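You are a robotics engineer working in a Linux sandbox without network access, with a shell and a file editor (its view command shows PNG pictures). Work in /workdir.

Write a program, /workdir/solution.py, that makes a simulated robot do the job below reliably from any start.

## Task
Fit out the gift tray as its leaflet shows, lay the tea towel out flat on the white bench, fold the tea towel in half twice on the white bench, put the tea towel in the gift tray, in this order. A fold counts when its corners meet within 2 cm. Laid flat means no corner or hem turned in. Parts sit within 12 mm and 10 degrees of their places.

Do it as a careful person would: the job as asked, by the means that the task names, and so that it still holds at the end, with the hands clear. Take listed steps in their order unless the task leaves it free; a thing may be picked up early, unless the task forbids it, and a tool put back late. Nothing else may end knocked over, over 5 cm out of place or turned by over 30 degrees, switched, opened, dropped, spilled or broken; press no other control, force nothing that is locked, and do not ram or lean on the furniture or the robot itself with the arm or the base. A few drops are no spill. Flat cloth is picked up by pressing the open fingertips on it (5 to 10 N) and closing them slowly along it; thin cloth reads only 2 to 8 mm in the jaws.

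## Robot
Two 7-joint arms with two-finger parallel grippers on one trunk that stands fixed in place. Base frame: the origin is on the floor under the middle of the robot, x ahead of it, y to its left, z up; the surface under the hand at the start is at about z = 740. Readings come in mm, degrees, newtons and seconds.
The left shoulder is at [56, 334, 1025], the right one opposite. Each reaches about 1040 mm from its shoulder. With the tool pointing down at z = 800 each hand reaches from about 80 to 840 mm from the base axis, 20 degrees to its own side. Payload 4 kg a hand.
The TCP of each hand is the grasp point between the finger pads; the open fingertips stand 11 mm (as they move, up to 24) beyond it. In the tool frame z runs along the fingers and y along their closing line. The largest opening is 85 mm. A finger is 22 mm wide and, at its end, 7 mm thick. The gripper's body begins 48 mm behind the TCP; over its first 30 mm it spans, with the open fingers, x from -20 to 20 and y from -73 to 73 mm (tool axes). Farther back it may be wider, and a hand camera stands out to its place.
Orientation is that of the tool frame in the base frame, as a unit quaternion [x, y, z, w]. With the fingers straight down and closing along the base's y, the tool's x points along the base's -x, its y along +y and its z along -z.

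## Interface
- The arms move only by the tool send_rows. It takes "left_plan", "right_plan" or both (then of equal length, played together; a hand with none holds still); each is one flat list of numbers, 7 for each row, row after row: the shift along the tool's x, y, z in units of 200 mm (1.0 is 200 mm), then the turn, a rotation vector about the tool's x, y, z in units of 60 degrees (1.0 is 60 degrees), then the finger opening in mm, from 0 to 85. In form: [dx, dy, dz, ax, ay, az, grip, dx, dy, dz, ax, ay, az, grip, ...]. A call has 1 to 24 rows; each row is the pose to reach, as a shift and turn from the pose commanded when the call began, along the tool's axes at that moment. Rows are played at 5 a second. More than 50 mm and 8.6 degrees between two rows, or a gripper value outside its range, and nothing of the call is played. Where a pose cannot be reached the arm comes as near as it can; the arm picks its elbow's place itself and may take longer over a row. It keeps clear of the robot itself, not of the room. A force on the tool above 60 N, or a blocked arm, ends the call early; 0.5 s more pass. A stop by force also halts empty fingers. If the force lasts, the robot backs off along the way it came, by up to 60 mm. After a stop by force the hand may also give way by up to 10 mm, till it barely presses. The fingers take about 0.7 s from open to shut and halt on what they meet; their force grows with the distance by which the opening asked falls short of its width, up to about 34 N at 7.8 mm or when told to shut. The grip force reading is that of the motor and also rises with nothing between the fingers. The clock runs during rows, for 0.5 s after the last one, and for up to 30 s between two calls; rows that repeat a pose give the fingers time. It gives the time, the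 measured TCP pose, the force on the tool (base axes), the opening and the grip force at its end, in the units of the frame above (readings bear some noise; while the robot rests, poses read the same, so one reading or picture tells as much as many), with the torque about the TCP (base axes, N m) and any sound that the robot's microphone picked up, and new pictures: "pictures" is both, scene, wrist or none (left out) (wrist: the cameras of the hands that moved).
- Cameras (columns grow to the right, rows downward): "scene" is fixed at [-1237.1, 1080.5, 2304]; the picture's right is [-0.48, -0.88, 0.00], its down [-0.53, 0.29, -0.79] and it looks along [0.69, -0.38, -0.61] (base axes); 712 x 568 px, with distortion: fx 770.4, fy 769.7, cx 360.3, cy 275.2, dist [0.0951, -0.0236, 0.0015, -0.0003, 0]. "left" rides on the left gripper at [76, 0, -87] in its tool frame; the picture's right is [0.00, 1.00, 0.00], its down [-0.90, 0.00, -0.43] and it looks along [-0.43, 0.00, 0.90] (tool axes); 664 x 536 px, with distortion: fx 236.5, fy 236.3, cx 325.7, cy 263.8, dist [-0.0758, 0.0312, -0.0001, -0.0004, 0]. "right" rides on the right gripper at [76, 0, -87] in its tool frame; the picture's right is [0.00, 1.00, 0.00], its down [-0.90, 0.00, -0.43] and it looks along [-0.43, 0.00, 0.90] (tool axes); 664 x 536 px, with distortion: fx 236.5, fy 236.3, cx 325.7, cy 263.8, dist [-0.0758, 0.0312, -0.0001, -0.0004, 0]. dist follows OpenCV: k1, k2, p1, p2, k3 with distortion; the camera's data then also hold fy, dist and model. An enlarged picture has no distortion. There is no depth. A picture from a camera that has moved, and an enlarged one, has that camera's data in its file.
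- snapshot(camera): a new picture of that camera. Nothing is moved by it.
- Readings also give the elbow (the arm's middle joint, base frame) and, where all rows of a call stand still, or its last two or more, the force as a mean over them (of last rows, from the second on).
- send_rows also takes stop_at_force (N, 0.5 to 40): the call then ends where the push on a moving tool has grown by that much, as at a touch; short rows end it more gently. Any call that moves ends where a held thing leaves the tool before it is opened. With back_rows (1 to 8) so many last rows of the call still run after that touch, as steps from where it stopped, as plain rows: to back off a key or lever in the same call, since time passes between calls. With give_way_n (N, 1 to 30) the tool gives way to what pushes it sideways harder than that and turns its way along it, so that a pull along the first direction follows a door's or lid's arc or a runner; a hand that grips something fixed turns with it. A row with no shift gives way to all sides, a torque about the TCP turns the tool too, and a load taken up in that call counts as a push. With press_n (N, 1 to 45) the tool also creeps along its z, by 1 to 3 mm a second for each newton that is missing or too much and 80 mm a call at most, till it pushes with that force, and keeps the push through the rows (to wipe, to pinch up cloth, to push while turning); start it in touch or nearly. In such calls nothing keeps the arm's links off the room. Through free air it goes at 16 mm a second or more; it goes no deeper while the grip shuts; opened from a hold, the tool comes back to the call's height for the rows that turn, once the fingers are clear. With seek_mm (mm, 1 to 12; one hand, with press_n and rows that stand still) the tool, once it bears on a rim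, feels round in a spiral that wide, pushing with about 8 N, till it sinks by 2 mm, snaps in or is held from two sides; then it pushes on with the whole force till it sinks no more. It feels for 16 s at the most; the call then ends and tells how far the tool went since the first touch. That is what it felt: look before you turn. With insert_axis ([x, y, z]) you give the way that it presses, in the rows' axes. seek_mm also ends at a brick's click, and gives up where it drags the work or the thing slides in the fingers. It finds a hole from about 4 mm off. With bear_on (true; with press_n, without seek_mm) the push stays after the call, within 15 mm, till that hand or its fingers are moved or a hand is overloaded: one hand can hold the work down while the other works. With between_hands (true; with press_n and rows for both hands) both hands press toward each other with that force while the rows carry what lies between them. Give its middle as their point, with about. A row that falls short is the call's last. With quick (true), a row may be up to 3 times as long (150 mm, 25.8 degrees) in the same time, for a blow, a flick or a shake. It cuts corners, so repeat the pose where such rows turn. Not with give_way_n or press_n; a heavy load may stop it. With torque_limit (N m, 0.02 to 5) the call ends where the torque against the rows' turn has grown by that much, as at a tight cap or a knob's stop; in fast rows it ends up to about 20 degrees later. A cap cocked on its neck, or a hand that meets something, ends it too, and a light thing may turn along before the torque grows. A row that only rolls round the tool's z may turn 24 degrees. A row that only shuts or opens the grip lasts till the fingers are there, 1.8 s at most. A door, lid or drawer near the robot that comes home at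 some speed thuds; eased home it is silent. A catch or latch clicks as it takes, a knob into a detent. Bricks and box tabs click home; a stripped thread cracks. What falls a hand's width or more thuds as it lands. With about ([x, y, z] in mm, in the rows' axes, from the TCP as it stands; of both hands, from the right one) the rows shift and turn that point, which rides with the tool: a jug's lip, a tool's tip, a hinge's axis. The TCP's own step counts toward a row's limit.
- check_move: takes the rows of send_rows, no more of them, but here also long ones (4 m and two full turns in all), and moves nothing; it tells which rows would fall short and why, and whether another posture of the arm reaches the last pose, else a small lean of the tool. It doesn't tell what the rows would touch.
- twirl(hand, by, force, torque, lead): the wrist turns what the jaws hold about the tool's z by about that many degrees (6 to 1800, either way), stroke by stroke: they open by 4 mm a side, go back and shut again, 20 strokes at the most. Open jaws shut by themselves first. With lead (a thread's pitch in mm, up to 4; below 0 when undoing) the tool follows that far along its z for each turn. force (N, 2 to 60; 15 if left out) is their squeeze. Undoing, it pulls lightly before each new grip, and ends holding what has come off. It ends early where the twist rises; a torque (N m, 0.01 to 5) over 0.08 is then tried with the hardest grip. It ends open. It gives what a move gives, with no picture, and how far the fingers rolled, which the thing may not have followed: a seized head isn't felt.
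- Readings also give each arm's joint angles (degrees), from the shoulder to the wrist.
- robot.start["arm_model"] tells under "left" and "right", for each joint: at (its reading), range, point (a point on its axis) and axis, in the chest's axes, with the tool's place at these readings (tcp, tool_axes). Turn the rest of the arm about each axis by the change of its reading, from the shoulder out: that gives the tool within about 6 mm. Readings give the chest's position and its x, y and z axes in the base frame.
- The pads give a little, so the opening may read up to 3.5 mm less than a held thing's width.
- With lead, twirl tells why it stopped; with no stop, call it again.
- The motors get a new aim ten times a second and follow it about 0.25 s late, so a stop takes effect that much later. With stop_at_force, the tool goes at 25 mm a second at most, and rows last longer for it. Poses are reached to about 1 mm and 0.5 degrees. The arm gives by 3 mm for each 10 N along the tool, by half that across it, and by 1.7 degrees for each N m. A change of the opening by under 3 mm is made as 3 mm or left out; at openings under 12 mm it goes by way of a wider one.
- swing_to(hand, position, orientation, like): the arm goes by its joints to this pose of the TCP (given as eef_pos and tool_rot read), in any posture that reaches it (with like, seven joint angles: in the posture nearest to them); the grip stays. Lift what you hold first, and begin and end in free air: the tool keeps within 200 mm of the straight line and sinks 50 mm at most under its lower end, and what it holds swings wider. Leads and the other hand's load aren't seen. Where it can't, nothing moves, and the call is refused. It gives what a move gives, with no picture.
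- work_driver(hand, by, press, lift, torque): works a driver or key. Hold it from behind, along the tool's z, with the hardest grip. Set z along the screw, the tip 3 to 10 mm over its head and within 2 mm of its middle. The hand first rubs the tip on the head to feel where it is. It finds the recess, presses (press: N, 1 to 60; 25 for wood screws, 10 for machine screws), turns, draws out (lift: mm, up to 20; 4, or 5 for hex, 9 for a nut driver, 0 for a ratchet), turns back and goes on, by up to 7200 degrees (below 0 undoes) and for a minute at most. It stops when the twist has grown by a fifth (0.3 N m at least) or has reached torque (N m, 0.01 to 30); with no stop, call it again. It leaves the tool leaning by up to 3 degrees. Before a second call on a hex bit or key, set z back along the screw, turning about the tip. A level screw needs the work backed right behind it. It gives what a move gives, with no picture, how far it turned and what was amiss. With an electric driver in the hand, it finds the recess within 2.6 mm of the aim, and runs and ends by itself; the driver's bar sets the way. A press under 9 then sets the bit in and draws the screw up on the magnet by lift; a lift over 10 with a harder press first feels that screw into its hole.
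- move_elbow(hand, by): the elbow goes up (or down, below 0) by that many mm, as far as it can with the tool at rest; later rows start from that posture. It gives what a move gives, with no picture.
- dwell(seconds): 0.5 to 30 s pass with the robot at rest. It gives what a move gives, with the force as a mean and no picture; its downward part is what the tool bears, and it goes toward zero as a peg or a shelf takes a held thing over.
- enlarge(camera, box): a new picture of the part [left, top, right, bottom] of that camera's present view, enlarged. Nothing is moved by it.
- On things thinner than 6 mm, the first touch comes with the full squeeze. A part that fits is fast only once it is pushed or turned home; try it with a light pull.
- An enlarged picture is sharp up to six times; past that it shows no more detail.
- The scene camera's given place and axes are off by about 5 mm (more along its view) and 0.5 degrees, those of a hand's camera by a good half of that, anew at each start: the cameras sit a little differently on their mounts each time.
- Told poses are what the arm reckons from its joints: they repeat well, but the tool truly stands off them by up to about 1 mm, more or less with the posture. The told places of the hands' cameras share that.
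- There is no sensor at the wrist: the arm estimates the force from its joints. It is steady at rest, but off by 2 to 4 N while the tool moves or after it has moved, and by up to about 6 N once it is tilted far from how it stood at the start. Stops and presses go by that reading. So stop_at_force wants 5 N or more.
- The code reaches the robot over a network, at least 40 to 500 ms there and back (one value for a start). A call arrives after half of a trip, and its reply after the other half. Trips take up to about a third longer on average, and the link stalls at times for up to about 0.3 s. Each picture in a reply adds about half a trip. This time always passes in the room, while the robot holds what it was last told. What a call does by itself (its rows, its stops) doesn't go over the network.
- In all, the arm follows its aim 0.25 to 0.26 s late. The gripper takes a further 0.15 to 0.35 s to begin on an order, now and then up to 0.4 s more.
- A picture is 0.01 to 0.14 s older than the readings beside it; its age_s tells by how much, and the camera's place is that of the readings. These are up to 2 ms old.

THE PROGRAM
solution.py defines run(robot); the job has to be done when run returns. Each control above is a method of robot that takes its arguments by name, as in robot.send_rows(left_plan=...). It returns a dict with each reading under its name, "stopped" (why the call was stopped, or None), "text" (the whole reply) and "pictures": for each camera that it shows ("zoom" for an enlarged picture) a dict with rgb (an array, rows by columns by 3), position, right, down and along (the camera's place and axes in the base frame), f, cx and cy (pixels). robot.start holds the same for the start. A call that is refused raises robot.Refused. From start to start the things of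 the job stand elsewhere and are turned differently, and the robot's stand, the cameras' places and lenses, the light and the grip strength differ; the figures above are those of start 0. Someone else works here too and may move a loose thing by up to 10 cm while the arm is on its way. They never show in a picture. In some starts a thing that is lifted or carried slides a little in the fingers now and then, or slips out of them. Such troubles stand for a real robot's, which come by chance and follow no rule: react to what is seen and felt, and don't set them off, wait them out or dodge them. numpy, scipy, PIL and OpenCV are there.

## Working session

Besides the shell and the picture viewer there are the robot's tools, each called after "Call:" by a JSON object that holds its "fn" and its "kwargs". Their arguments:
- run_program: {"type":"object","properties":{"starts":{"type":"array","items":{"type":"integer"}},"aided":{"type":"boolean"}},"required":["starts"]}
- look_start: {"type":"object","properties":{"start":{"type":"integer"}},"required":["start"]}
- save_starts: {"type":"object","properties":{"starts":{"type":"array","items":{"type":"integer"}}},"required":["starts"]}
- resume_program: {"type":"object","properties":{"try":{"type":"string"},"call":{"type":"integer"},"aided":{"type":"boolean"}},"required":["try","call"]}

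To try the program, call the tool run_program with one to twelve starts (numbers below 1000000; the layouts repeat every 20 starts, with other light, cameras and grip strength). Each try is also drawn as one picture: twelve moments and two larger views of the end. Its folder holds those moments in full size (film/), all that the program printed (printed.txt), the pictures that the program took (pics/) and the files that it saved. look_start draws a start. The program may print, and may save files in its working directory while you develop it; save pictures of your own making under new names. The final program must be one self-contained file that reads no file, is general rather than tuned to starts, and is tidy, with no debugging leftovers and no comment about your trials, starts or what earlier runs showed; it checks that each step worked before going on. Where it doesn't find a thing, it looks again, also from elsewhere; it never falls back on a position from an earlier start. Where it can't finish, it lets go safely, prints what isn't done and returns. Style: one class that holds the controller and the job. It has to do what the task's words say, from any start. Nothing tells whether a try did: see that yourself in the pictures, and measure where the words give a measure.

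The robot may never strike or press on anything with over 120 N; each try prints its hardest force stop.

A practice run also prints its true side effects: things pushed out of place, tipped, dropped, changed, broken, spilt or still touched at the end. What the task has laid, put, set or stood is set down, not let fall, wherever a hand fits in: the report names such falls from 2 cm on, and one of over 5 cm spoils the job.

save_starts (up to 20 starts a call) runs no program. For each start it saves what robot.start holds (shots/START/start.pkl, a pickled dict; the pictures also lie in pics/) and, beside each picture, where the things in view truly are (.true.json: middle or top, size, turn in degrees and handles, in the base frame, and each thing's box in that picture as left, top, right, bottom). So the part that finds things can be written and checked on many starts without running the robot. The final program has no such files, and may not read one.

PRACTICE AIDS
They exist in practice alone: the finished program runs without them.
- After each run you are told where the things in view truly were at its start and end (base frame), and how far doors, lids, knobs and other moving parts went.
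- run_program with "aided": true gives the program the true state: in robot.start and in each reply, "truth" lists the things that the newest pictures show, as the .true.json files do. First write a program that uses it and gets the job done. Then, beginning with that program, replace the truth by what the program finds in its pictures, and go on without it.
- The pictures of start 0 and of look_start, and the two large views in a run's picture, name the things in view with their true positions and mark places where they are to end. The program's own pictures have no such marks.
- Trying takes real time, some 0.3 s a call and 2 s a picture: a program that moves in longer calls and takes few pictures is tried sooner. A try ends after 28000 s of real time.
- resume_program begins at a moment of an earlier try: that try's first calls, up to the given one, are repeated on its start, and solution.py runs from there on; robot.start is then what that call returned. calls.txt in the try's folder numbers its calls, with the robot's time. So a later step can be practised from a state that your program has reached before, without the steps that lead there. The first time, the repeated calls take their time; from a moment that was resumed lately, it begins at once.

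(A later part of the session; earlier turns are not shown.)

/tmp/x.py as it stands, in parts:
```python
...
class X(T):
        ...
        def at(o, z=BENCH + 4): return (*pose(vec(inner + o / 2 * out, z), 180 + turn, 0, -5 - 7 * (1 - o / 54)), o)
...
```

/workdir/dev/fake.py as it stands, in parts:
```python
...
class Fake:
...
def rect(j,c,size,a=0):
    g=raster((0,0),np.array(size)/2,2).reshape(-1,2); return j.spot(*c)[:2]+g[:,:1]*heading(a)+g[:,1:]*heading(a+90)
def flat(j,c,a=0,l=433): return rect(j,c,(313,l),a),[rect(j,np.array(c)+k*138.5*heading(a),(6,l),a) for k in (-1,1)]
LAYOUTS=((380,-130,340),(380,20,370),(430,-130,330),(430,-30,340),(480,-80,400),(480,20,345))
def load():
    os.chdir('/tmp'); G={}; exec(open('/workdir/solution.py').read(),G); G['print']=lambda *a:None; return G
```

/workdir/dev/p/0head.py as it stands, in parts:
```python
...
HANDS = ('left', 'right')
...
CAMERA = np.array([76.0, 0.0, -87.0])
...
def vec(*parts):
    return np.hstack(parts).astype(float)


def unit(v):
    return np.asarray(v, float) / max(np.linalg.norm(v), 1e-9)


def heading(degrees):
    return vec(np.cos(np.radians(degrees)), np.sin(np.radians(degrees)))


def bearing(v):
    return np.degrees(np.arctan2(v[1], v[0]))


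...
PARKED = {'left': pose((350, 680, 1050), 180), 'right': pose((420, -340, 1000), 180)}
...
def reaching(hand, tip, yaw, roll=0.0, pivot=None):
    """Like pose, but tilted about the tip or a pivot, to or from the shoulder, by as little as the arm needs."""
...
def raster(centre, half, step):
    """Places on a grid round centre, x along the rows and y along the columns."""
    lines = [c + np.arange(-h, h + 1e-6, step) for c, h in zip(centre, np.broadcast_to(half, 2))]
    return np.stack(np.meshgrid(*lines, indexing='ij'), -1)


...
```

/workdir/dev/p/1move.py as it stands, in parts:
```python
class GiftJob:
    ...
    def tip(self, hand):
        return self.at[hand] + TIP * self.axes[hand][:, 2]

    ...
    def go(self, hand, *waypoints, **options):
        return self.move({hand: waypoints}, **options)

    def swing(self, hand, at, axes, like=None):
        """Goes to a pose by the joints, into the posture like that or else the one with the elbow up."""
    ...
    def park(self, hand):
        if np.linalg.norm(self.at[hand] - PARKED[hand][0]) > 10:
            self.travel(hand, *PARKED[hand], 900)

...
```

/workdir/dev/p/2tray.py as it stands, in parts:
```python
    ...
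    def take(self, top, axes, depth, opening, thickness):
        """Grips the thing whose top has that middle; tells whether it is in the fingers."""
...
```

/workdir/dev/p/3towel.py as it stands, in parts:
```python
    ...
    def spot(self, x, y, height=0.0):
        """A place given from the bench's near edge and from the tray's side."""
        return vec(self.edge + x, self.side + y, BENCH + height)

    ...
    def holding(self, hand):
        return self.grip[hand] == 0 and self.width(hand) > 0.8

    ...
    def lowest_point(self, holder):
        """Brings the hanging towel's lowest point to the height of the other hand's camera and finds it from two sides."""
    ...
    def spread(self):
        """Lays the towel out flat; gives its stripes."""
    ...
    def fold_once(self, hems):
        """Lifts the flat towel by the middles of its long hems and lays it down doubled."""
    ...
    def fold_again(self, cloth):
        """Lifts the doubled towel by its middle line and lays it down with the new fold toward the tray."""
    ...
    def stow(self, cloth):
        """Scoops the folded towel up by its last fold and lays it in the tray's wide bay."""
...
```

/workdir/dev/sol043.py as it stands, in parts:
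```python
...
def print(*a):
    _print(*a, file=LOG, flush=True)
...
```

```bash
cd /workdir/dev; cat p/3towel.py
```

```text
    # The towel's room on the bench

    def spot(self, x, y, height=0.0):
        """A place given from the bench's near edge and from the tray's side."""
        return vec(self.edge + x, self.side + y, BENCH + height)

    def over(self, hand):
        return self.tip(hand) - self.spot(0, 0)

    def depth(self, y):
        """How far it is from the near edge to the leaflet's foot."""
        return np.polyval(self.foot, np.clip(y, 20, 370))

    def measure_bench(self):
        """Finds the tray's side, the bench's near edge and the parts board."""
        self.view_tray()
        self.side = max(self.in_tray(x, TRAY / 2 + 3, 0)[1] for x in (-TRAY / 2, TRAY / 2))
        pic = self.view((self.tray[0], self.side + 300), 1200)
        places = raster((self.tray[0] - 150, self.side + 220), (170, 200), 1)
        lightness = np.median(np.nan_to_num(tints(pic, places, BENCH)[..., 2], nan=-2), axis=1)
        self.edge = places[np.argmax(lightness > np.percentile(lightness, 70) - 0.25), 0, 0]
        places = raster(self.spot(200, 450)[:2], (170, 200), 2)
        tint = tints(pic, places, BENCH + 6, 1)
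        board = ndimage.binary_opening((tint[..., 2] < -0.55) & (tint[..., 0] < 0) & (tint[..., 1] > 0.02), iterations=3)
        self.board = places[board][:, 1].min(initial=self.side + 500) - self.side
        self.foot = vec(0, 365)

    def measure_leaflet(self, pic, cloth):
        """Finds the line where the leaflet meets the bench, beside what the towel hides of it."""
        places = raster(self.spot(330, 190)[:2], (130, 200), 2)
        groove = ndimage.gaussian_filter1d(tints(pic, places, BENCH)[..., 2], 1.0, axis=0, order=2)
        hidden = cKDTree(cloth).query(places, distance_upper_bound=10)[0] < 10
        slants, lines = straight_edge(np.where(hidden, 0.1, np.nan_to_num(groove).clip(0, 0.012) / 0.012))
        best = np.argmax(lines.max(1))
        row = np.argmax(lines[best] > 0.7 * lines.max())
        if lines.max() > 0.35:
            self.foot = vec(slants[best], 200 + 2 * row - 190 * slants[best])

    def look(self, hand='left', leaflet=False):
        """Looks down on the bench for the towel: the places that it covers and its stripes."""
        if hand == 'left' and not self.holding('right'):
            self.park('right')
        for x, y, z in ((235, 225, 1180), (200, 150, 1200)):
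            pic = self.view(self.spot(x, y - 70 * (hand == 'right'))[:2], z - 40 * (hand == 'right'), 180, BROAD, hand)
            places = raster(self.spot(210, 300)[:2], (210, 297), 1.5)
            for again in (True, False)[not leaflet:]:
                cloth, stripes = towel_in(pic, places, places[..., 0] < self.edge + self.depth(places[..., 1] - self.side) + 4)
                if again and len(cloth):
                    self.measure_leaflet(pic, cloth)
            if len(cloth):
                return cloth, stripes
        raise Stuck("the tea towel isn't on the bench")

    def clear(self, at, axes, opening):
        """Whether the hand has its fingertips over the bench and keeps off the tray, the leaflet and the parts board."""
        x, y, z = (at + hull(opening) @ axes.T - self.spot(0, 0)).T
        tray = (y < 0) & (np.abs(x + self.edge - self.tray[0]) < TRAY / 2 + 12)
        tops = np.max([50 * tray, 2 * (x - self.depth(y)), 10 * (y > self.board - 2), 28 * (y > self.board + 25)], axis=0)
        return x[:4].min() > -6 and not np.any((tops > 0) & (z < tops))

    # Handling cloth

    def holding(self, hand):
        return self.grip[hand] == 0 and self.width(hand) > 0.8

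    def hold(self, ways, **options):
        """Takes the cloth through each hand's (x, y, height, yaw[, roll]) waypoints."""
        arrived = self.move({hand: [reaching(hand, self.spot(*point[:3]), *point[3:]) for point in way]
                             for hand, way in ways.items()}, **options)
        if not arrived or not all(map(self.holding, ways)):
            raise Stuck("the tea towel was lost on the way")

    def touching(self, hand, place, yaws, opening=46):
        """Pose with both open fingertips just over place, leaning as little as arm and room allow; None if there is none."""
        for yaw in yaws:
            for lean in sorted(range(-34, 35, 2), key=abs):
                at, axes = pose(vec(place, BENCH + 2 + 11 * abs(heading(lean)[1])), yaw, lean)
                if strain(hand, at, axes, 704) < 2 and abs(twist(hand, at, axes)) < 135 and self.clear(at, axes, opening):
                    return at, axes, opening

    def at_corner(self, hand, corner, opening=46):
        """Pose for pinching up a corner with the fingers closing along its first hem, or None."""
        point, closing, ridge = corner
        yaw = wrapped(ridge, 180 + bearing(point - SHOULDER[hand][:2]), 180)
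        for inset in opening / 2 + vec(13, 23, 33):
            touch = self.touching(hand, point + inset * heading(closing) + STRIPE * heading(ridge), (yaw, yaw + 180), opening)
            if touch:
                return touch

    def press(self, poses, force=9):
        """Sets each hand's open fingertips down at its pose."""
        if not all(poses.values()):
            raise Stuck("the tea towel lies out of reach")
        middle = np.mean([at for at, _, _ in poses.values()], axis=0)
        if not self.move({hand: [(at + 75 * UP + 25 * unit(at - middle), axes, opening), (at - 6 * axes[:, 2], axes)]
                          for hand, (at, axes, opening) in poses.items()}):
            raise Stuck("the hands don't get at the tea towel")
        self.play({hand: [self.shifted(hand, 0)] * 7 for hand in poses}, press_n=force)
        self.yaw.update({hand: bearing(self.axes[hand][:, 1]) - 90 for hand in poses})

    def pinch(self, poses):
        """Pinches up the cloth under each hand's pose; tells whether all hands hold it."""
        self.press(poses)
        self.play({hand: [self.shifted(hand, 0, self.grip[hand] * max(0, k) / 7) for k in range(6, -2, -1)] for hand in poses}, press_n=9)
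        return all(map(self.holding, poses))

    def pinch_corners(self, corners):
        for opening in (46, 52):
            if self.pinch({hand: self.at_corner(hand, corner, opening) for hand, corner in corners.items()}):
                return
            corners = {hand: corner for hand, corner in corners.items() if not self.holding(hand)}
            self.release(*corners)
        raise Stuck("a corner of the tea towel wasn't pinched up")

    def release(self, *hands, opening=42, rise=15, back=0):
        self.play({hand: [self.shifted(hand, 0, opening)] * 2 for hand in hands})
        ways = {hand: [self.shifted(hand, rise * UP - back * self.axes[hand][:, 2]), self.shifted(hand, 90 * UP - back * self.axes[hand][:, 2])]
                for hand in hands}
        if not self.move(ways):
            self.move({hand: way[1:] for hand, way in ways.items()})

    def put_down(self):
        """Sets down in the middle of the towel's room whatever the hands still hold, and takes them away."""
        hands = [hand for hand in HANDS if self.holding(hand)]
        self.move({hand: [self.shifted(hand, 0, 0 if hand in hands else 42)] * 2
                   + [self.shifted(hand, UP * max(0, 130 - self.over(hand)[2]))] for hand in HANDS})
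        for hand in HANDS:
            if hand not in hands and self.axes[hand][2, 2] > -0.4:
                self.go(hand, self.shifted(hand, 150 * UP))
                self.swing(hand, *self.abreast(hand, 270))
            if hand not in hands and (hand == 'right' or hands):
                self.park(hand)
        if hands:
            half = np.clip(self.apart() / 2, 95, 130) * (len(hands) - 1)
            self.move({hand: [self.abreast(hand, half, 220)] for hand in hands})
            self.move({hand: [reaching(hand, self.spot(190, 220 + SIDE[hand] * half, height), FACING[hand]) for height in (480, 30)]
                       for hand in hands})
            self.release(*hands)

    def apart(self):
        return np.linalg.norm(self.tip('left') - self.tip('right'))

    def stretch(self, most):
        """Draws the hands apart till the cloth between them is taut; tells how far apart they may be."""
        middle, line = (self.tip('left') + self.tip('right')) / 2, unit(self.tip('left') - self.tip('right'))
        pulls, span = [], self.apart()
        while True:
            pulls.append((vec(self.reply['right_wrist_force']) - self.reply['left_wrist_force']) @ line / 2)
            if pulls[-1] - min(pulls) > 2.7 or span > most or not all(map(self.holding, HANDS)):
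                return span - 7
            span += 8
            self.move({hand: [self.shifted(hand, middle + SIDE[hand] * span / 2 * line - self.tip(hand))] for hand in HANDS}, rest=1)

    def draw_pair(self, way, y, span, **options):
        """Takes the middle of the line between the hands through (x, height) waypoints."""
        self.hold({hand: [(x, y + SIDE[hand] * span / 2, height, self.yaw[hand]) for x, height in way] for hand in HANDS}, **options)

    def settle(self):
        self.read(self.robot.dwell(seconds=1.5))

    # Getting hold of a long hem

    def abreast(self, hand, out=140, y=275):
        return reaching(hand, vec(480, y + SIDE[hand] * out, 1280), FACING[hand])

    def lift_heap(self, cloth, stripes):
        """Pinches up with the left hand the sharpest corner that it can get at, or else any part of the towel."""
        corners = [(point, *hems[::order]) for point, *hems in tips(cloth, stripes) for order in (1, -1)
                   if point[0] < self.edge + self.depth(point[1] - self.side) - 25]
        inner = cloth[np.argsort(np.linalg.norm(cloth - self.spot(165, 230)[:2], axis=1))[::300]]
        corners += [(point - (STRIPE, 30), 90, 0) for point in inner]
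        self.pinch_corners({'left': next((corner for corner in corners if self.at_corner('left', corner)), corners[0])})
        self.hold({'left': [(*self.over('left')[:2], 100, self.yaw['left'])]})
        self.go('left', self.abreast('left'))

    def lowest_point(self, holder):
        """Brings the hanging towel's lowest point to the height of the other hand's camera and finds it from two sides."""
        hand, (place, way, _, asides) = OTHER[holder], HANGING[holder]
        eyes, points = [], []
        for _ in range(10):
            eye = vec(place + asides[0] * heading(way + 90) - 280 * heading(way), EYE - CAMERA[0])
            self.go(hand, level(eye, way + 12 * (asides[0] > 100), CAMERA[2]), rest=2)
            if not self.holding(holder):
                break
            pic = self.picture(hand)
            point = hanging_tip(pic, place, way, min(asides[0] - 20, 140) if hand == 'right' else 140)
            rise = min(-60 if point is None else 45 if point[2] < EYE + 8 else EYE + 30 - point[2], HIGHEST - self.tip(holder)[2])
            if point is None or abs(rise) > 20 and not points:
                eyes, points = [], []
                self.go(holder, self.shifted(holder, rise * UP), step=25)
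                continue
            eyes, points, asides = eyes[-1:] + [pic['position']], points[-1:] + [point], asides[::-1]
            if len(points) == 2 and np.linalg.norm(crossing(eyes, points)[:2] - place) < 150:
                return crossing(eyes, points)
        raise Stuck("the hanging tea towel's lowest corner wasn't seen")

    def take_lowest(self, holder, height):
        """Lets the towel hang from one hand and grips its lowest corner with the other; tells how far down that was."""
        hand, (place, way, joints, _) = OTHER[holder], HANGING[holder]
        self.go(hand, (*self.abreast(hand, 270), 85))
        self.swing(hand, *level(vec(place, 1090), way, 200), joints)
        hang = pose(vec(place, height), 180 + bearing(place - SHOULDER[holder][:2]) - 90 * SIDE[holder], 0, 75 * SIDE[holder])
        if holder == 'left':
            self.go(holder, hang)
        else:
            self.swing(holder, *hang, (49, 15, 0, 50, 0, 40, 90))
        self.settle()
        for _ in range(3):
            corner = self.lowest_point(holder) + 20 * UP
            self.go(hand, level(corner - 45 * UP, way, 60), level(corner - 25 * UP, way, 10), level(corner, way, -4), step=25, rest=1)
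            self.play({hand: [self.shifted(hand, 0, 0)] * 5})
            if self.holding(hand):
                length = np.linalg.norm(self.at['left'] - self.at['right'])
                self.move({hand: [self.abreast(hand)] for hand in HANDS})
                return length
            self.go(hand, self.shifted(hand, -40 * (UP + self.axes[hand][:, 2]), 85))
        raise Stuck("the hanging tea towel's lowest corner wasn't gripped")

    def take_diagonal(self):
        """Goes hand after hand to the lowest corner till the hands hold opposite corners; tells how far these are apart."""
        holder = 'left'
        for count in range(5):
            length = self.take_lowest(holder, HIGHEST if count else 1450)
            if not all(map(self.holding, HANDS)):
                break
            if count and length > 472 - 10 * count:
                return length
            self.play({holder: [self.shifted(holder, 0, 60)] * 4})
            holder = OTHER[holder]
        raise Stuck("opposite corners of the tea towel weren't found")

    def take_hem(self, span):
        """Lays the towel down doubled along its diagonal and gets hold of both ends of the long hem that lies on top."""
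        far, self.yaw = min(370, self.depth(200), self.depth(370)) - 5, dict(FACING)
        self.draw_pair([(far, 310)], 35 + span / 2, span - 10, rest=2)
        span = self.stretch(500)
        self.draw_pair([(far, 268), (far - 60, 235), (90, 60)], 35 + span / 2, span, step=28)
        self.hold({'left': [(70, 35 + span, 40, FACING['left'])], 'right': [(70, 35, 14, FACING['right'])]})
        self.release('right')
        cloth, stripes = self.look('right', leaflet=True)
        if sum(extent(stripe) ** 2 * np.sign(np.subtract(*ends(stripe))[0]) for stripe in stripes[:4]) < 0:
            self.pinch_corners({'right': outermost(cloth, stripes, -30)})
            return
        self.pinch_corners({'right': outermost(cloth, stripes, -100)})
        self.release('left')
        self.pinch_corners({'left': outermost(cloth[cloth[:, 0] > self.edge + 135], stripes, 30)})

    # Laying the towel out

    def lay_by_hem(self, way):
        """Lets the towel hang from its held hem and lays it down, away from the robot (way 1) or toward it (-1)."""
        room, middle = min(self.depth(0), self.depth(TOWEL[1]), 345), min(self.board + 19, 500) / 2
        turn = 90 - bearing(self.tip('left') - self.tip('right'))
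        lifts = {hand: (*self.over(hand)[:2], 70, self.yaw[hand]) for hand in HANDS}
        self.yaw = {hand: yaw + turn * (yaw != FACING[hand]) for hand, yaw in self.yaw.items()}
        start, span = -16 if way > 0 else room - 10, min(self.apart() - 5, 395)
        self.hold({hand: [lifts[hand], (170, middle + SIDE[hand] * span / 2, 375, self.yaw[hand])] for hand in HANDS}, rest=2)
        span = self.stretch(420)
        self.draw_pair([(start, 340)], middle, span, step=28)
        self.settle()
        if way < 0:
            self.draw_pair([(start - 10, 317), (start - 105, 265), (65, 60), (45, 24)], middle, span, step=28)
            return self.release(*HANDS)
        # The free hem goes down past the bench's edge, so that it is drawn up onto the bench and can't turn in.
        end = min(room - 6, 335) - STRIPE
        self.draw_pair([(start, 255), (start + 70, 240), (end - 25, 45), (end, 24)], middle, span, step=28)
        poses = {hand: self.touching(hand, self.tip(hand)[:2] - (0, 9 * SIDE[hand]), [self.yaw[hand]], 40) for hand in HANDS}
        if all(poses.values()) and self.move({hand: [(at - 3 * axes[:, 2], axes)] for hand, (at, axes, _) in poses.items()}):
            self.play({hand: [self.shifted(hand, vec(0, SIDE[hand] * out, 0), opening)
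                              for opening, out in ((0, 0), (0, 0), (14, 0), (28, 4), (42, 10), (42, 18), (42, 24), (42, 26))]
                       for hand in HANDS}, press_n=4)
        self.release(*HANDS)

    def smooth(self, corners, slack):
        """Strokes the corners of a long hem outward, to draw out the pleats that the fingers have left."""
        self.press({hand: self.touching(hand, point + 12 * heading(along) + STRIPE * heading(across), [wrapped(across, 180, 180)], 0)
                    for hand, (point, along, across) in corners.items()}, 5)
        self.play({hand: [self.shifted(hand, vec(-share * (slack / 2 + 3) * heading(along), 0)) for share in (0.25, 0.5, 0.75, 1, 1)]
                   for hand, (_, along, _) in corners.items()}, press_n=5)
        self.move({hand: [self.shifted(hand, 90 * UP, 0)] for hand in HANDS})

    def spread(self):
        """Lays the towel out flat; gives its stripes."""
        lays, smoothed = 0, 2
        for count in range(40):
            cloth, stripes = self.look(leaflet=count < 2)
            hems = sorted((stripe for stripe in stripes[:2] if extent(stripe) > 280), key=lambda stripe: -stripe[:, 0].mean())
            flaws = [flaw(cloth, hem) for hem in hems]
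            laid = len(hems) == 2 and lies_square(hems) and flaws[1] < 8
            if laid and flaws[0] < 5 + 1.5 * smoothed:
                return hems
            try:
                if laid and flaws[0] < 26 and smoothed < 2:
                    smoothed += 1
                    self.smooth(hem_corners(cloth, hems[0])[0], TOWEL[1] - 3 - extent(hems[0]))
                    continue
                for hem, fault in list(zip(hems, flaws))[laid and lays % 3 == 2:] * (lays < 5):
                    corners, beyond = hem_corners(cloth, hem)
                    if fault < 30 and all(self.at_corner(hand, corners[hand]) for hand in HANDS):
                        lays, smoothed = lays + 1, 0
                        self.pinch_corners(corners)
                        self.lay_by_hem(-1 if beyond else 1)
                        break
                else:
                    lays = 0
                    self.lift_heap(cloth, stripes)
                    self.take_hem(self.take_diagonal())
                    self.lay_by_hem(-1)
            except Stuck as trouble:
                self.note(trouble)
                self.put_down()
        raise Stuck("the tea towel isn't laid flat")

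    # Folding the towel and putting it away

    def folded(self, size):
        """Looks at the folded towel; gives the places that it covers."""
        cloth, _ = self.look()
        cloth = cloth[cloth[:, 1] > self.side + 24]
        excess = oblong(cloth)[1] - size
        if excess.max() > 13 or excess.min() < -20:
            raise Stuck("the tea towel's corners don't meet")
        return cloth

    def fold_once(self, hems):
        """Lifts the flat towel by the middles of its long hems and lays it down doubled."""
        points = np.array([ends(hem) for hem in hems])
        turn = bearing((points[:, 0] - points[:, 1]).sum(0)) - 90
        # The half that comes to lie on top creeps forward as it is laid, so it is made the shorter one.
        far, close = points.mean(1) + 5.5 * heading(turn + 90)
        if not self.pinch({'left': self.touching('left', far, [turn + 180]),
                           'right': self.touching('right', close, [turn + 180]) or self.touching('right', close + 17 * heading(turn), [turn + 270])}):
            raise Stuck("the tea towel's hems weren't pinched up")
        (x, y, _), span = (self.over('left') + self.over('right')) / 2, self.apart()
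        way = [(y, 60), (300, 245), (260, 200), (110, 60), (85, 12)]
        self.hold({hand: [(x - 6 + SIDE[hand] * span / 2, y, z, self.yaw[hand] - turn) for y, z in way] for hand in HANDS}, step=25)
        self.release(*HANDS)
        return self.folded((TOWEL[0], TOWEL[1] / 2))

    def pinch_doubled(self, sides, turn):
        return self.pinch({hand: self.touching(hand, side - SIDE[hand] * 12 * heading(turn + 90), [270 + turn]) for hand, side in sides.items()})

    def fold_again(self, cloth):
        """Lifts the doubled towel by its middle line and lays it down with the new fold toward the tray."""
        middle, _, turn, _ = oblong(cloth)
        middle = middle - 2 * heading(turn)
        along = (cloth[np.abs((cloth - middle) @ heading(turn)) < 25] - middle) @ heading(turn + 90)
        if not self.pinch_doubled({hand: middle + end * heading(turn + 90) for hand, end in zip(HANDS, (along.max(), along.min()))}, turn):
            raise Stuck("the doubled tea towel wasn't pinched up")
        start, half, tray = vec((self.over('left') + self.over('right'))[:2] / 2, turn), self.apart() / 2, self.tray[0] - self.edge
        way = [(*start, 50, 0)] + [(*(start + share * ((tray, 110, -90) - start)), 190, 0) for share in np.linspace(0, 1, 7)]
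        way += [(tray, y, -90, z, roll) for y, z, roll in ((330, 165, 35), (330, 165, 35), (275, 125, 40), (195, 55, 45), (155, 18, 45))]
        self.hold({hand: [(*(vec(x, y) + SIDE[hand] * half * heading(angle + 90)), z,
                           self.yaw[hand] - turn + angle, roll * (abs(self.yaw[hand] % 360 - 270) < 45)) for x, y, angle, z, roll in way]
                   for hand in HANDS}, step=25, rest=1)
        self.release(*HANDS, opening=30, rise=6, back=35)
        return self.folded((TOWEL[1] / 2, TOWEL[0] / 2))

    def stow(self, cloth):
        """Scoops the folded towel up by its last fold and lays it in the tray's wide bay."""
        middle, size, turn, _ = oblong(cloth)
        folds = {hand: middle + SIDE[hand] * 88 * heading(turn) - size[1] / 2 * heading(turn + 90) for hand in HANDS}

        def scoop(*steps):
            return {hand: [scooping(hand, vec(folds[hand] + (0, y), BENCH + z), opening) for y, z, opening in steps] for hand in HANDS}
        self.move({hand: [(way[0][0] + (25 * SIDE[hand], 0, 0), *way[0][1:]), way[1]] for hand, way in scoop((-12, 120, 46), (-12, 50, 46)).items()}, rest=1)
        self.move(scoop((-12, 1, 46)), step=15, rest=1)
        self.move(scoop((35, 0.5, 46)), step=10, rest=1)
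        self.play(scoop(*[(35, 1, opening) for opening in (36, 26, 16, 0, 0)]))
        ways = {}
        for hand in HANDS:
            x, y = folds[hand] - self.spot(0, 0)[:2]
            ways[hand] = [(x, y + 60, 70, 180, 35), (x, y + 60, 215, 180, 20)]
            for y, z, roll in ((100, 215, 5), (-106, 205, -10), (-106, 145, -10), (-85, 115, -12), (-20, 52, -22), (5, 24, -24)):
                ways[hand].append((*(self.in_tray(SIDE[hand] * 88, y, BENCH + z) - self.spot(0, 0)), 180 + self.skew, roll - 6 * SIDE[hand]))
        self.hold(ways, step=25, rest=1)
        self.release(*HANDS, opening=34, rise=25, back=15)
```

```bash
cd /workdir/dev; cat dbg.py fbase.py var.py g2.py fake.py t37.py
```

```text
import pickle, time, sys
np.set_printoptions(precision=1, suppress=True, linewidth=200)
LOG = open('log.txt', 'w')
_print = print
def print(*a):
    _print(*a, file=LOG, flush=True)
SHORT = {'purple card divider': 'div', 'pink notelet box': 'pink', 'blue seal box': 'blue', 'yellow peg box': 'yellow', 'gift tray': 'tray', 'tea towel': 'towel', 'gift set leaflet': 'leaflet', 'gift parts board': 'board'}
class Spy:
    def __init__(self, robot):
        self.r = robot; self.start = robot.start; self.Refused = robot.Refused; self.truth = {}; self.n = 0; self.tag = ''; self.calls = 0; self.job = None; self.t = 0
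        self.take(robot.start)
    def take(self, r):
        self.t = r.get('t', self.t)
        for t in r.get('truth') or []:
            if 'centre' in t:
                o = self.truth.get(t['name'])
                if o and t['name'] != 'tea towel' and (np.linalg.norm(np.subtract(o['centre'], t['centre'])) > 2.5 or abs(o['tilt'] - t['tilt']) > 2):
                    print('      [%s %s y%d t%d]' % (SHORT.get(t['name']), np.array(t['centre'], int), t['yaw'], t['tilt']))
                self.truth[t['name']] = t
    def __getattr__(self, name):
        f = getattr(self.r, name)
        def call(**k):
            try: r = f(**k)
            except self.Refused as e:
                print('   refused', name, str(e)[:200]); raise
            self.take(r); self.calls += 1
            if time.time() - T0 > LIMIT: print("TIME UP"); raise SystemExit
            if r.get('stopped'): print('   #%d stopped:' % self.calls, r['stopped'][:110].split("; the comm")[0][8:])
            for cam, p in (r.get('pictures') or {}).items():
                self.n += 1
                q = dict(p); q['rgb'] = cv2.imencode('.jpg', np.ascontiguousarray(p['rgb']), [cv2.IMWRITE_JPEG_QUALITY, 98, cv2.IMWRITE_JPEG_SAMPLING_FACTOR, cv2.IMWRITE_JPEG_SAMPLING_FACTOR_444])[1]
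                keep = {a: b for a, b in vars(self.job).items() if a not in ('robot', 'reply')}
                pickle.dump(dict(pic=q, truth=dict(self.truth), tag=self.tag, args=k, job=keep, call=self.calls), open('cap%03d_%s.pkl' % (self.n, self.tag), 'wb'))
            return r
        return call
def brief(x):
    if isinstance(x, (tuple, list)): return '(' + ' '.join(brief(y) for y in x) + ')'
    if isinstance(x, dict): return '{..}' if 'rgb' in x or len(x) > 4 else '{' + ' '.join('%s:%s' % (k[0], brief(v)) for k, v in x.items()) + '}'
    if isinstance(x, np.ndarray): return str(x) if x.size < 5 else 'R(y%.1f t%.0f)' % (bearing(x[:, 0]), np.degrees(np.arccos(min(1, abs(x[2, 2]))))) if x.shape == (3, 3) else str(x.round().astype(int).tolist()) if x.size <= 12 else 'arr'
    if isinstance(x, (float, np.floating)): return '%.1f' % x
    return str(x)[:60]
class Dbg(GiftJob):
    def __init__(self, robot):
        super().__init__(Spy(robot)); self.robot.job = self
    def true(self, name): return self.robot.truth.get(name)
    def picture(self, hand, box=None):
        f = sys._getframe(1)
        while f.f_code.co_name in ('view', '<listcomp>', 'traced', 'overviews'): f = f.f_back
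        self.robot.tag = f.f_code.co_name.replace('_', '')
        return super().picture(hand, box)
    def scene(self, tag):
        self.robot.tag = tag; self.robot.snapshot(camera='scene')
    def show(self, tag, h):
        s = self.reply
        print('#%d' % self.robot.calls, tag, 't', s['t'], h[0], self.tip(h).round(1), 'F', s[h + '_wrist_force'], 'w', s[h + '_grip_width'], 'gf', s[h + '_grasp_force'])
    def play(self, paths, **o):
        ok = super().play(paths, **o)
        if not ok and not self.reply['stopped']:
            for h, p in paths.items(): print('   #%d short' % self.robot.calls, h, self.at[h].round(), 'for', p[-1][0].round(), np.round(self.reply[h + '_joint angles']))
        return ok
    def corners(self):
        t = self.true('tea towel')
        if not t: return
        c = np.array(t['own_corners'])
        print('     true', c.astype(int).tolist(), t['lies_open'], 'top', t['top_z'])
        return c
def trace(*names):
    for n in names:
        def make(n):
            f = getattr(Dbg, n)
            def traced(self, *a, **k):
                r = f(self, *a, **k)
                print('#%d t%d' % (self.robot.calls, self.robot.t), n, brief(a)[:110], '->', brief(r)[:150], *(('tray', self.tray, brief(self.skew)) if n in ('rim_seen', 'survey') else ()))
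                return r
            setattr(Dbg, n, traced)
        make(n)
T0, LIMIT = time.time(), 2400
T0, LIMIT = time.time(), 2700
def pairs(c): return [int(np.linalg.norm(c[i] - c[j])) for i, j in ((0, 1), (3, 2), (0, 3), (1, 2), (0, 2), (1, 3))]
def ints(a): return str(np.array(a).astype(int).tolist()).replace(' ', '')
class T(Dbg):
    fails = 0
    def note(self, e):
        print('#%d !! %s' % (self.robot.calls, e)); self.fails += 1
        if self.fails > 3: raise SystemExit
    def tc(self): return np.array(self.true('tea towel')['own_corners']) - self.spot(0, 0)
    def joints(self, h): return h[0] + ints(self.reply[h + '_joint angles'])
    def look(self, hand='left', leaflet=False):
        cloth, stripes = super().look(hand, leaflet); m, s, a, g = oblong(cloth); t = self.true('tea towel'); c = self.tc()
        print('#%d t%d look%s' % (self.robot.calls, self.robot.t, hand[0]), ints(s), 'a%.0f' % a, ['%d/%d' % (extent(p), flaw(cloth, p)) for p in stripes[:2] if extent(p) > 100], '|', t['lies_open'], ints(c), ints(pairs(c)))
        return cloth, stripes
    def press(self, poses, force=9):
        super().press(poses, force); self.z = {h: self.over(h)[2] for h in poses}
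    def pinch(self, poses):
        r = super().pinch(poses)
        print('#%d   pinch' % self.robot.calls, *['%s %s y%d l%d z%.0f w%.1f' % (h[0], ints(self.over(h)[:2]), self.yaw[h] % 360, np.degrees(np.arccos(min(1, -self.axes[h][2, 2]))), self.z[h], self.width(h)) for h in poses])
        return r
    def swing(self, hand, at, axes, like=None):
        r = super().swing(hand, at, axes, like)
        if not r or like is not None and np.abs(np.subtract(like, self.reply[hand + '_joint angles'])).max() > 35: print('      swing', r, self.joints(hand))
        return r
    def lowest_point(self, holder):
        try: p = super().lowest_point(holder)
        except Stuck as e:
            if not self.holding(holder): raise
            p = None
        c = self.tc() + self.spot(0, 0); low = c[np.argmin(c[:, 2])]
        print('#%d t%d  low' % (self.robot.calls, self.robot.t), holder[0], 'z%d' % self.tip(holder)[2], 'err', None if p is None else ints(p - low), ints(low - self.tip(holder)))
        return low if p is None or np.linalg.norm(p - low) > 60 else p
    def take_lowest(self, holder, height):
        r = super().take_lowest(holder, height)
        print('#%d   grab L%d' % (self.robot.calls, r), 'w%.1f' % self.width(OTHER[holder])); return r
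    def stretch(self, b):
        a = self.apart(); r = super().stretch(b); print('      stretch %d -> %d' % (a, r)); return r
    def lay_by_hem(self, way):
        print('      LAY', way); super().lay_by_hem(way)
    def smooth(self, c, slack):
        print('      SMOOTH %d' % slack); super().smooth(c, slack)
VARIANTS = {305: 0, 640: 1, 413: 2, 299: 0, 350: 2, 428: 2, 248: 0, 297: 1, 322: 2, 300: 0, 437: 1}
LIMIT = 1900
class X(T):
    def folded(self, size):
        try: return super().folded(size)
        except Stuck as e:
            print('      (%s)' % e); cloth, _ = GiftJob.look(self); cloth = cloth[cloth[:, 1] > self.side + 24]
            if np.abs(oblong(cloth)[1] - size).max() > 60: raise
            return cloth
    def snap(self, tag, *hands):
        for h in hands: self.robot.tag = tag; self.robot.enlarge(camera=h, box=[166, 200, 486, 440])
    def close(self, hands, force=9, n=7):
        self.play({h: [self.shifted(h, 0, self.grip[h] * max(0, k) / n) for k in range(n - 1, -2, -1)] for h in hands}, press_n=force)
    def edge_pinch(self, side, turn):
        out = heading(turn + 90); inner = side - 48 * out
        def at(o, z=BENCH + 4): return (*pose(vec(inner + o / 2 * out, z), 180 + turn, 0, -5 - 7 * (1 - o / 54)), o)
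        self.press({'left': at(54)}); z = self.tip('left')[2]
        self.play({'left': [at(o, z) for o in (*np.linspace(54, 0, 10)[1:], 0)]}, press_n=9)
        print('#%d   EDGE z%.1f w%.1f' % (self.robot.calls, z - BENCH, self.width('left')))
    def trial(self, place, opening, force, lean, n):
        at, axes = pose(vec(place, BENCH + 4 + 11 * abs(heading(lean)[1])), 270, lean)
        self.press({'left': (at, axes, opening)}, force); self.close(['left'], force, n); w = self.width('left')
        print('#%d   TRIAL o%d f%d l%d n%d z%.1f w%.1f' % (self.robot.calls, opening, force, lean, n, self.z['left'], w))
        self.play({'left': [self.shifted('left', 0, opening * k / 5) for k in (1, 2, 3, 4, 5, 5)]}, press_n=force)
        self.go('left', self.shifted('left', 40 * UP))
    def pinch_doubled(self, sides, turn):
        out = heading(turn + 90); print('VARIANT', self.variant)
        right = self.touching('right', sides['right'] + 10 * out, [270 + turn])
        if self.variant == 0:
            self.edge_pinch(sides['left'], turn)
            right = (*pose(vec(sides['right'] + 10 * out, BENCH + 4), 270 + turn, 8), 46)
            self.pinch({'right': right})
        elif self.variant == 1:
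            self.press({'left': self.touching('left', sides['left'] - 22 * out, [270 + turn])}, 6)
            self.play({'left': [self.shifted('left', vec(-30 * s * out, 0)) for s in (0.2, 0.4, 0.6, 0.8, 1, 1)]}, press_n=6)
            self.go('left', self.shifted('left', 60 * UP)); self.snap('exposed', 'left')
            self.pinch({'left': (*pose(vec(sides['left'] - 24 * out, BENCH + 4), 270 + turn, -10), 46), 'right': right})
        else:
            middle = (sides['left'] + sides['right']) / 2
            kinds = [(46, 20, 0, 7), (72, 9, 0, 9), (46, 4, 0, 7), (46, 9, -20, 7), (72, 20, 0, 2), (46, 9, 0, 7)]
            for k, i in enumerate(self.rng.permutation(6)):
                self.trial(middle + (k % 2 * 2 - 1) * 75 * heading(turn) + (65, 0, -65)[k // 2] * out, *kinds[i])
            self.go('left', self.shifted('left', 60 * UP)); self.snap('tried', 'left')
            self.pinch({'left': self.touching('left', sides['left'] - 11 * out, [270 + turn]), 'right': right})
        self.move({h: [self.shifted(h, 50 * UP)] for h in HANDS}, rest=2); self.snap('lifted', *HANDS)
        return all(map(self.holding, HANDS))
def run(robot):
    j = X(robot); j.rng = np.random.default_rng(int(j.at['left'][0] * 10)); j.variant = VARIANTS.get(int(j.at['left'][1]), 0)
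    j.survey(); j.measure_bench(); print('END bench', int(j.edge), int(j.side), j.board, j.variant)
    try:
        for _ in range(3):
            hems = j.spread(); print('FLAT foot', j.foot * (100, 1))
            try:
                cloth = j.fold_once(hems); print('FOLD1')
                cloth = j.fold_again(cloth); print('FOLD2')
                j.stow(cloth); j.park('right'); j.view_tray(); print('STOWED', pairs(j.tc()), ints(j.tc() + j.spot(0, 0) - vec(j.tray, 744)))
                return
            except Stuck as e:
                j.note(e); j.put_down()
    except Stuck as e: print('STUCK', e)
    except SystemExit: pass
"""Ideal robot that follows rows; reports poses that the arm model finds hard."""
import sys,pickle,os,numpy as np
from caps import *
START=pickle.load(open('/workdir/shots/0/start.pkl','rb'))
class Fake:
    class Refused(Exception): pass
    def __init__(s):
        s.start=dict(START); s.r={k:v for k,v in START.items()}; s.r['stopped']=None; s.r['pictures']={}; s.r['t']=0; s.bad={}; s.truth=[]
        s.r['right_elbow']=[0,0,2000]; s.r['left_joint angles']=s.r['right_joint angles']=[0,20,0,0,0,0,0]
    def where(s):
        f=sys._getframe(2); n=[]
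        while f: n.append((f.f_code.co_name,f.f_lineno)); f=f.f_back
        n=[a for a in n if a[0] not in ('call','play','move','go','hold','traced','<module>','<listcomp>','<dictcomp>','draw_pair')]
        return '%s:%d'%n[0]
    def send_rows(s,**k):
        for h in HANDS:
            if h+'_plan' not in k: continue
            rows=np.reshape(k[h+'_plan'],(-1,7)); at=vec(s.r[h+'_eef_pos']); R=Rotation.from_quat(s.r[h+'_tool_rot']).as_matrix(); pa,pR=at,R; q=3 if k.get('quick') else 1
            assert len(rows)<=24
            for r in rows:
                a,A=at+R@r[:3]*200,R@turned(r[3:6]*60)
                assert np.linalg.norm(a-pa)<=50*q and np.degrees(Rotation.from_matrix(pR.T@A).magnitude())<=8.6*q and 0<=r[6]<=85,(s.where(),a-pa,r[6]); pa,pR=a,A
                v,tw=strain(h,a,A,704),twist(h,a,A)
                if v>15 or abs(tw)>150 or a[2]<745: key=(s.where(),h[0]); s.bad[key]=max(s.bad.get(key,(0,)),(int(v),int(tw),a.astype(int).tolist()))
            s.r[h+'_eef_pos'],s.r[h+'_tool_rot'],s.r[h+'_grip_width']=a,Rotation.from_matrix(A).as_quat(),max(r[6],2.5)
        s.r['t']+=len(rows)/5+0.8
        return dict(s.r)
    def swing_to(s,hand,position,orientation,like=None): s.r[hand+'_eef_pos'],s.r[hand+'_tool_rot']=position,orientation; return dict(s.r)
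    def dwell(s,seconds): s.r['t']+=seconds; return dict(s.r)
    def move_elbow(s,**k): return dict(s.r)
    def snapshot(s,camera): return dict(s.r,truth=[dict(t) for t in s.truth],pictures={})
    def enlarge(s,camera,box): return s.snapshot(camera)
def rect(j,c,size,a=0):
    g=raster((0,0),np.array(size)/2,2).reshape(-1,2); return j.spot(*c)[:2]+g[:,:1]*heading(a)+g[:,1:]*heading(a+90)
def flat(j,c,a=0,l=433): return rect(j,c,(313,l),a),[rect(j,np.array(c)+k*138.5*heading(a),(6,l),a) for k in (-1,1)]
LAYOUTS=((380,-130,340),(380,20,370),(430,-130,330),(430,-30,340),(480,-80,400),(480,20,345))
def load():
    os.chdir('/tmp'); G={}; exec(open('/workdir/solution.py').read(),G); G['print']=lambda *a:None; return G
from fake import *
import itertools
G=load()
for (tx,ty,depth),keep in itertools.product(LAYOUTS,HANDS):
    r=Fake(); j=G['T'](r)
    j.tray=vec(tx,ty); j.edge,j.side,j.board,j.foot=tx-199,ty+135,470,vec(0,depth)
    for h in HANDS: j.swing(h,*PARKED[h])
    r.truth=[dict(name='tea towel',centre=[0,0,0],own_corners=[[530,260,1040],[500,0,1200],[560,0,1100],[530,0,1350]],lies_open=.3,top_z=0,tilt=0,yaw=0)]; j.robot.take(dict(truth=r.truth))
    ap=(279,370) if keep=='right' else (279,205); a=36*SIDE[keep]*1
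    tri=np.array([(25,35),(25,535),ap]); pts=raster((200,300),(200,290),2).reshape(-1,2); pts=pts[[cv2.pointPolygonTest(np.float32(tri),tuple(map(float,p)),False)>0 for p in pts[:]]] if 1 else 0
    k=vec(25,35) if keep=='right' else vec(25,535); d=unit(k-ap); n=heading(bearing(d)+90); n*=-np.sign(n[0])
    st=np.array([ap+d*s+n*(18+w) for s in range(0,400,2) for w in (-3,0,3)])
    O=j.spot(0,0)[:2]
    q=[(rect(j,(200,260),(150,150)),[]),(pts+O,[st+O]),flat(j,(150,240),l=415),(lambda f:(f[0],f[1][::-1]))(flat(j,(min(depth-160,170),240),l=415)),flat(j,(min(depth-160,184),245)),
       (rect(j,(170,168),(313,216)),[]),(rect(j,(199,210),(216,156)),[])]
    def look(hand='left',leaflet=False):
        if hand=='left' and not j.holding('right'): j.park('right')
        j.go(hand,(*reaching(hand,j.spot(159,225-70*(hand=='right'),330-40*(hand=='right')),180),85)); return q.pop(0)
    j.look=look; j.stripe_at=lambda h:h==keep; j.measure_bench=lambda:0; j.view_tray=lambda:0
    def picture(hand,box=None): return dict(position=j.at[hand]+j.axes[hand]@CAMERA)
    j.picture=picture
    def ht(pic,place,way):
        h='left' if way>0 else 'right'; z=j.tip(h)[2]-(380 if h=='left' else 470); return vec(place,z) if z<1097 else None
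    G['hanging_tip']=ht
    def note(e): print('NOTE',e)
    j.note=note
    G['GiftJob'].lowest_point; j.lowest_point=lambda h:G['GiftJob'].lowest_point(j,h)
    try: j.towel()
    except G['Stuck'] as e: print('STUCK',e)
    print(tx,ty,depth,keep,int(r.r['t']),len(q),*r.bad.items(),sep='\n    ' if 0 else ' ')
```

```bash
cd /workdir/dev; cat > t37.py <<'EOF'
from fake import *
import itertools
G=load()
for n,((tx,ty,depth),keep) in enumerate(itertools.product(LAYOUTS,HANDS)):
    r=Fake(); j=G['X'](r); j.variant=n%3; j.rng=np.random.default_rng(0)
    j.tray=vec(tx,ty); j.edge,j.side,j.board,j.foot=tx-199,ty+135,470,vec(0,depth)
    for h in HANDS: j.swing(h,*PARKED[h])
    r.truth=[dict(name='tea towel',centre=[0,0,0],own_corners=[[530,260,1040],[500,0,1200],[560,0,1100],[530,0,1350]],lies_open=.3,top_z=0,tilt=0,yaw=0)]; j.robot.take(dict(truth=r.truth))
    ap=(299,370) if keep=='right' else (299,205)
    tri=np.array([(70,35),(70,535),ap]); pts=raster((200,300),(200,290),2).reshape(-1,2); pts=pts[[cv2.pointPolygonTest(np.float32(tri),tuple(map(float,p)),False)>0 for p in pts[:]]]
    k=vec(70,35) if keep=='right' else vec(70,535); d=unit(k-ap); nn=heading(bearing(d)+90); nn*=-np.sign(nn[0])
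    st=np.array([ap+d*s+nn*(18+w) for s in range(0,400,2) for w in (-3,0,3)])
    O=j.spot(0,0)[:2]
    q=[(rect(j,(200,260),(150,150)),[]),(pts+O,[st+O]),flat(j,(150,240),l=405),(lambda f:(f[0],f[1][::-1]))(flat(j,(min(depth-160,170),240),l=415)),flat(j,(min(depth-160,184),245),l=420),flat(j,(min(depth-160,184),245)),
       (rect(j,(170,193),(313,216)),[]),(rect(j,(199,230),(216,156)),[])]
    def look(hand='left',leaflet=False):
        if hand=='left' and not j.holding('right'): j.park('right')
        j.go(hand,(*reaching(hand,j.spot(159,225-70*(hand=='right'),330-40*(hand=='right')),180),85)); 
        if len(q)>2 and sys._getframe(1).f_code.co_name=='folded': del q[:-2]
        return q.pop(0)
    j.look=look; j.measure_bench=lambda:0; j.view_tray=lambda:0; j.survey=lambda:0
    def picture(hand,box=None): return dict(position=j.at[hand]+j.axes[hand]@CAMERA)
    j.picture=picture
    def ht(pic,place,way,lm):
        h='left' if way>0 else 'right'; z=j.tip(h)[2]-(380 if h=='left' else 470); return vec(place,z) if z<1077 else None
    G['hanging_tip']=ht
    def note(e): print('NOTE',e)
    j.note=note
    j.lowest_point=lambda h:G['GiftJob'].lowest_point(j,h)
    try:
        hems=j.spread(); c=j.fold_once(hems); c=j.fold_again(c); j.stow(c)
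    except G['Stuck'] as e: print('STUCK',e)
    print(tx,ty,depth,keep,j.variant,int(r.r['t']),len(q),*r.bad.items())
EOF
python3 t37.py 2>&1 | tail -40
```

```text
Traceback (most recent call last):
  File "/workdir/dev/t37.py", line 31, in <module>
    hems=j.spread(); c=j.fold_once(hems); c=j.fold_again(c); j.stow(c)
  File "<string>", line 1072, in spread
TypeError: slice indices must be integers or None or have an __index__ method
```

```bash
cd /workdir/dev; sed -i 's/\[laid and lays % 3 == 2:\]/[int(laid and lays % 3 == 2):]/' p/3towel.py; cat fbase.py var.py g2.py > /tmp/x.py; ./mk.sh /tmp/x.py; python3 t37.py 2>&1 | tail -40
```

```text
380 -130 340 left 0 370 0 (('take_lowest:979', 'l'), (65, -90, [527, 301, 1456])) (('lowest_point:965', 'l'), (69, -90, [527, 301, 1411])) (('take_lowest:989', 'l'), (67, -88, [523, 309, 1403])) (('look:18', 'l'), (25, -33, [287, 344, 984]))
380 -130 340 right 1 392 0 (('take_lowest:979', 'l'), (65, -90, [527, 301, 1456])) (('lowest_point:965', 'l'), (69, -90, [527, 301, 1411])) (('take_lowest:989', 'l'), (67, -88, [523, 309, 1403])) (('look:18', 'l'), (16, 0, [294, 331, 996]))
380 20 370 left 2 429 0 (('take_lowest:979', 'l'), (65, -90, [527, 301, 1456])) (('lowest_point:965', 'l'), (69, -90, [527, 301, 1411])) (('take_lowest:989', 'l'), (67, -88, [523, 309, 1403])) (('press:870', 'l'), (64, 71, [273, 402, 775])) (('press:873', 'l'), (64, 71, [273, 402, 775])) (('close:1284', 'l'), (64, 71, [273, 402, 775])) (('trial:1295', 'l'), (64, 71, [273, 402, 775])) (('trial:1296', 'l'), (53, 71, [273, 402, 815]))
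380 20 370 right 0 398 0 (('take_lowest:979', 'l'), (65, -90, [527, 301, 1456])) (('lowest_point:965', 'l'), (69, -90, [527, 301, 1411])) (('take_lowest:989', 'l'), (67, -88, [523, 309, 1403]))
430 -130 330 left 1 369 0 (('take_lowest:979', 'l'), (65, -90, [527, 301, 1456])) (('lowest_point:965', 'l'), (69, -90, [527, 301, 1411])) (('take_lowest:989', 'l'), (67, -88, [523, 309, 1403])) (('look:18', 'l'), (16, -32, [335, 343, 985]))
430 -130 330 right 2 442 0 (('take_lowest:979', 'l'), (65, -90, [527, 301, 1456])) (('lowest_point:965', 'l'), (69, -90, [527, 301, 1411])) (('take_lowest:989', 'l'), (67, -88, [523, 309, 1403]))
430 -30 340 left 0 375 0 (('take_lowest:979', 'l'), (65, -90, [527, 301, 1456])) (('lowest_point:965', 'l'), (69, -90, [527, 301, 1411])) (('take_lowest:989', 'l'), (67, -88, [523, 309, 1403]))
430 -30 340 right 1 397 0 (('take_lowest:979', 'l'), (65, -90, [527, 301, 1456])) (('lowest_point:965', 'l'), (69, -90, [527, 301, 1411])) (('take_lowest:989', 'l'), (67, -88, [523, 309, 1403]))
480 -80 400 left 2 424 0 (('take_lowest:979', 'l'), (65, -90, [527, 301, 1456])) (('lowest_point:965', 'l'), (69, -90, [527, 301, 1411])) (('take_lowest:989', 'l'), (67, -88, [523, 309, 1403]))
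480 -80 400 right 0 388 0 (('take_lowest:979', 'l'), (65, -90, [527, 301, 1456])) (('lowest_point:965', 'l'), (69, -90, [527, 301, 1411])) (('take_lowest:989', 'l'), (67, -88, [523, 309, 1403]))
480 20 345 left 1 379 0 (('take_lowest:979', 'l'), (65, -89, [527, 301, 1456])) (('lowest_point:965', 'l'), (69, -90, [527, 301, 1411])) (('take_lowest:989', 'l'), (67, -88, [523, 309, 1403]))
480 20 345 right 2 452 0 (('take_lowest:979', 'l'), (65, -89, [527, 301, 1456])) (('lowest_point:965', 'l'), (69, -90, [527, 301, 1411])) (('take_lowest:989', 'l'), (67, -88, [523, 309, 1403]))
```

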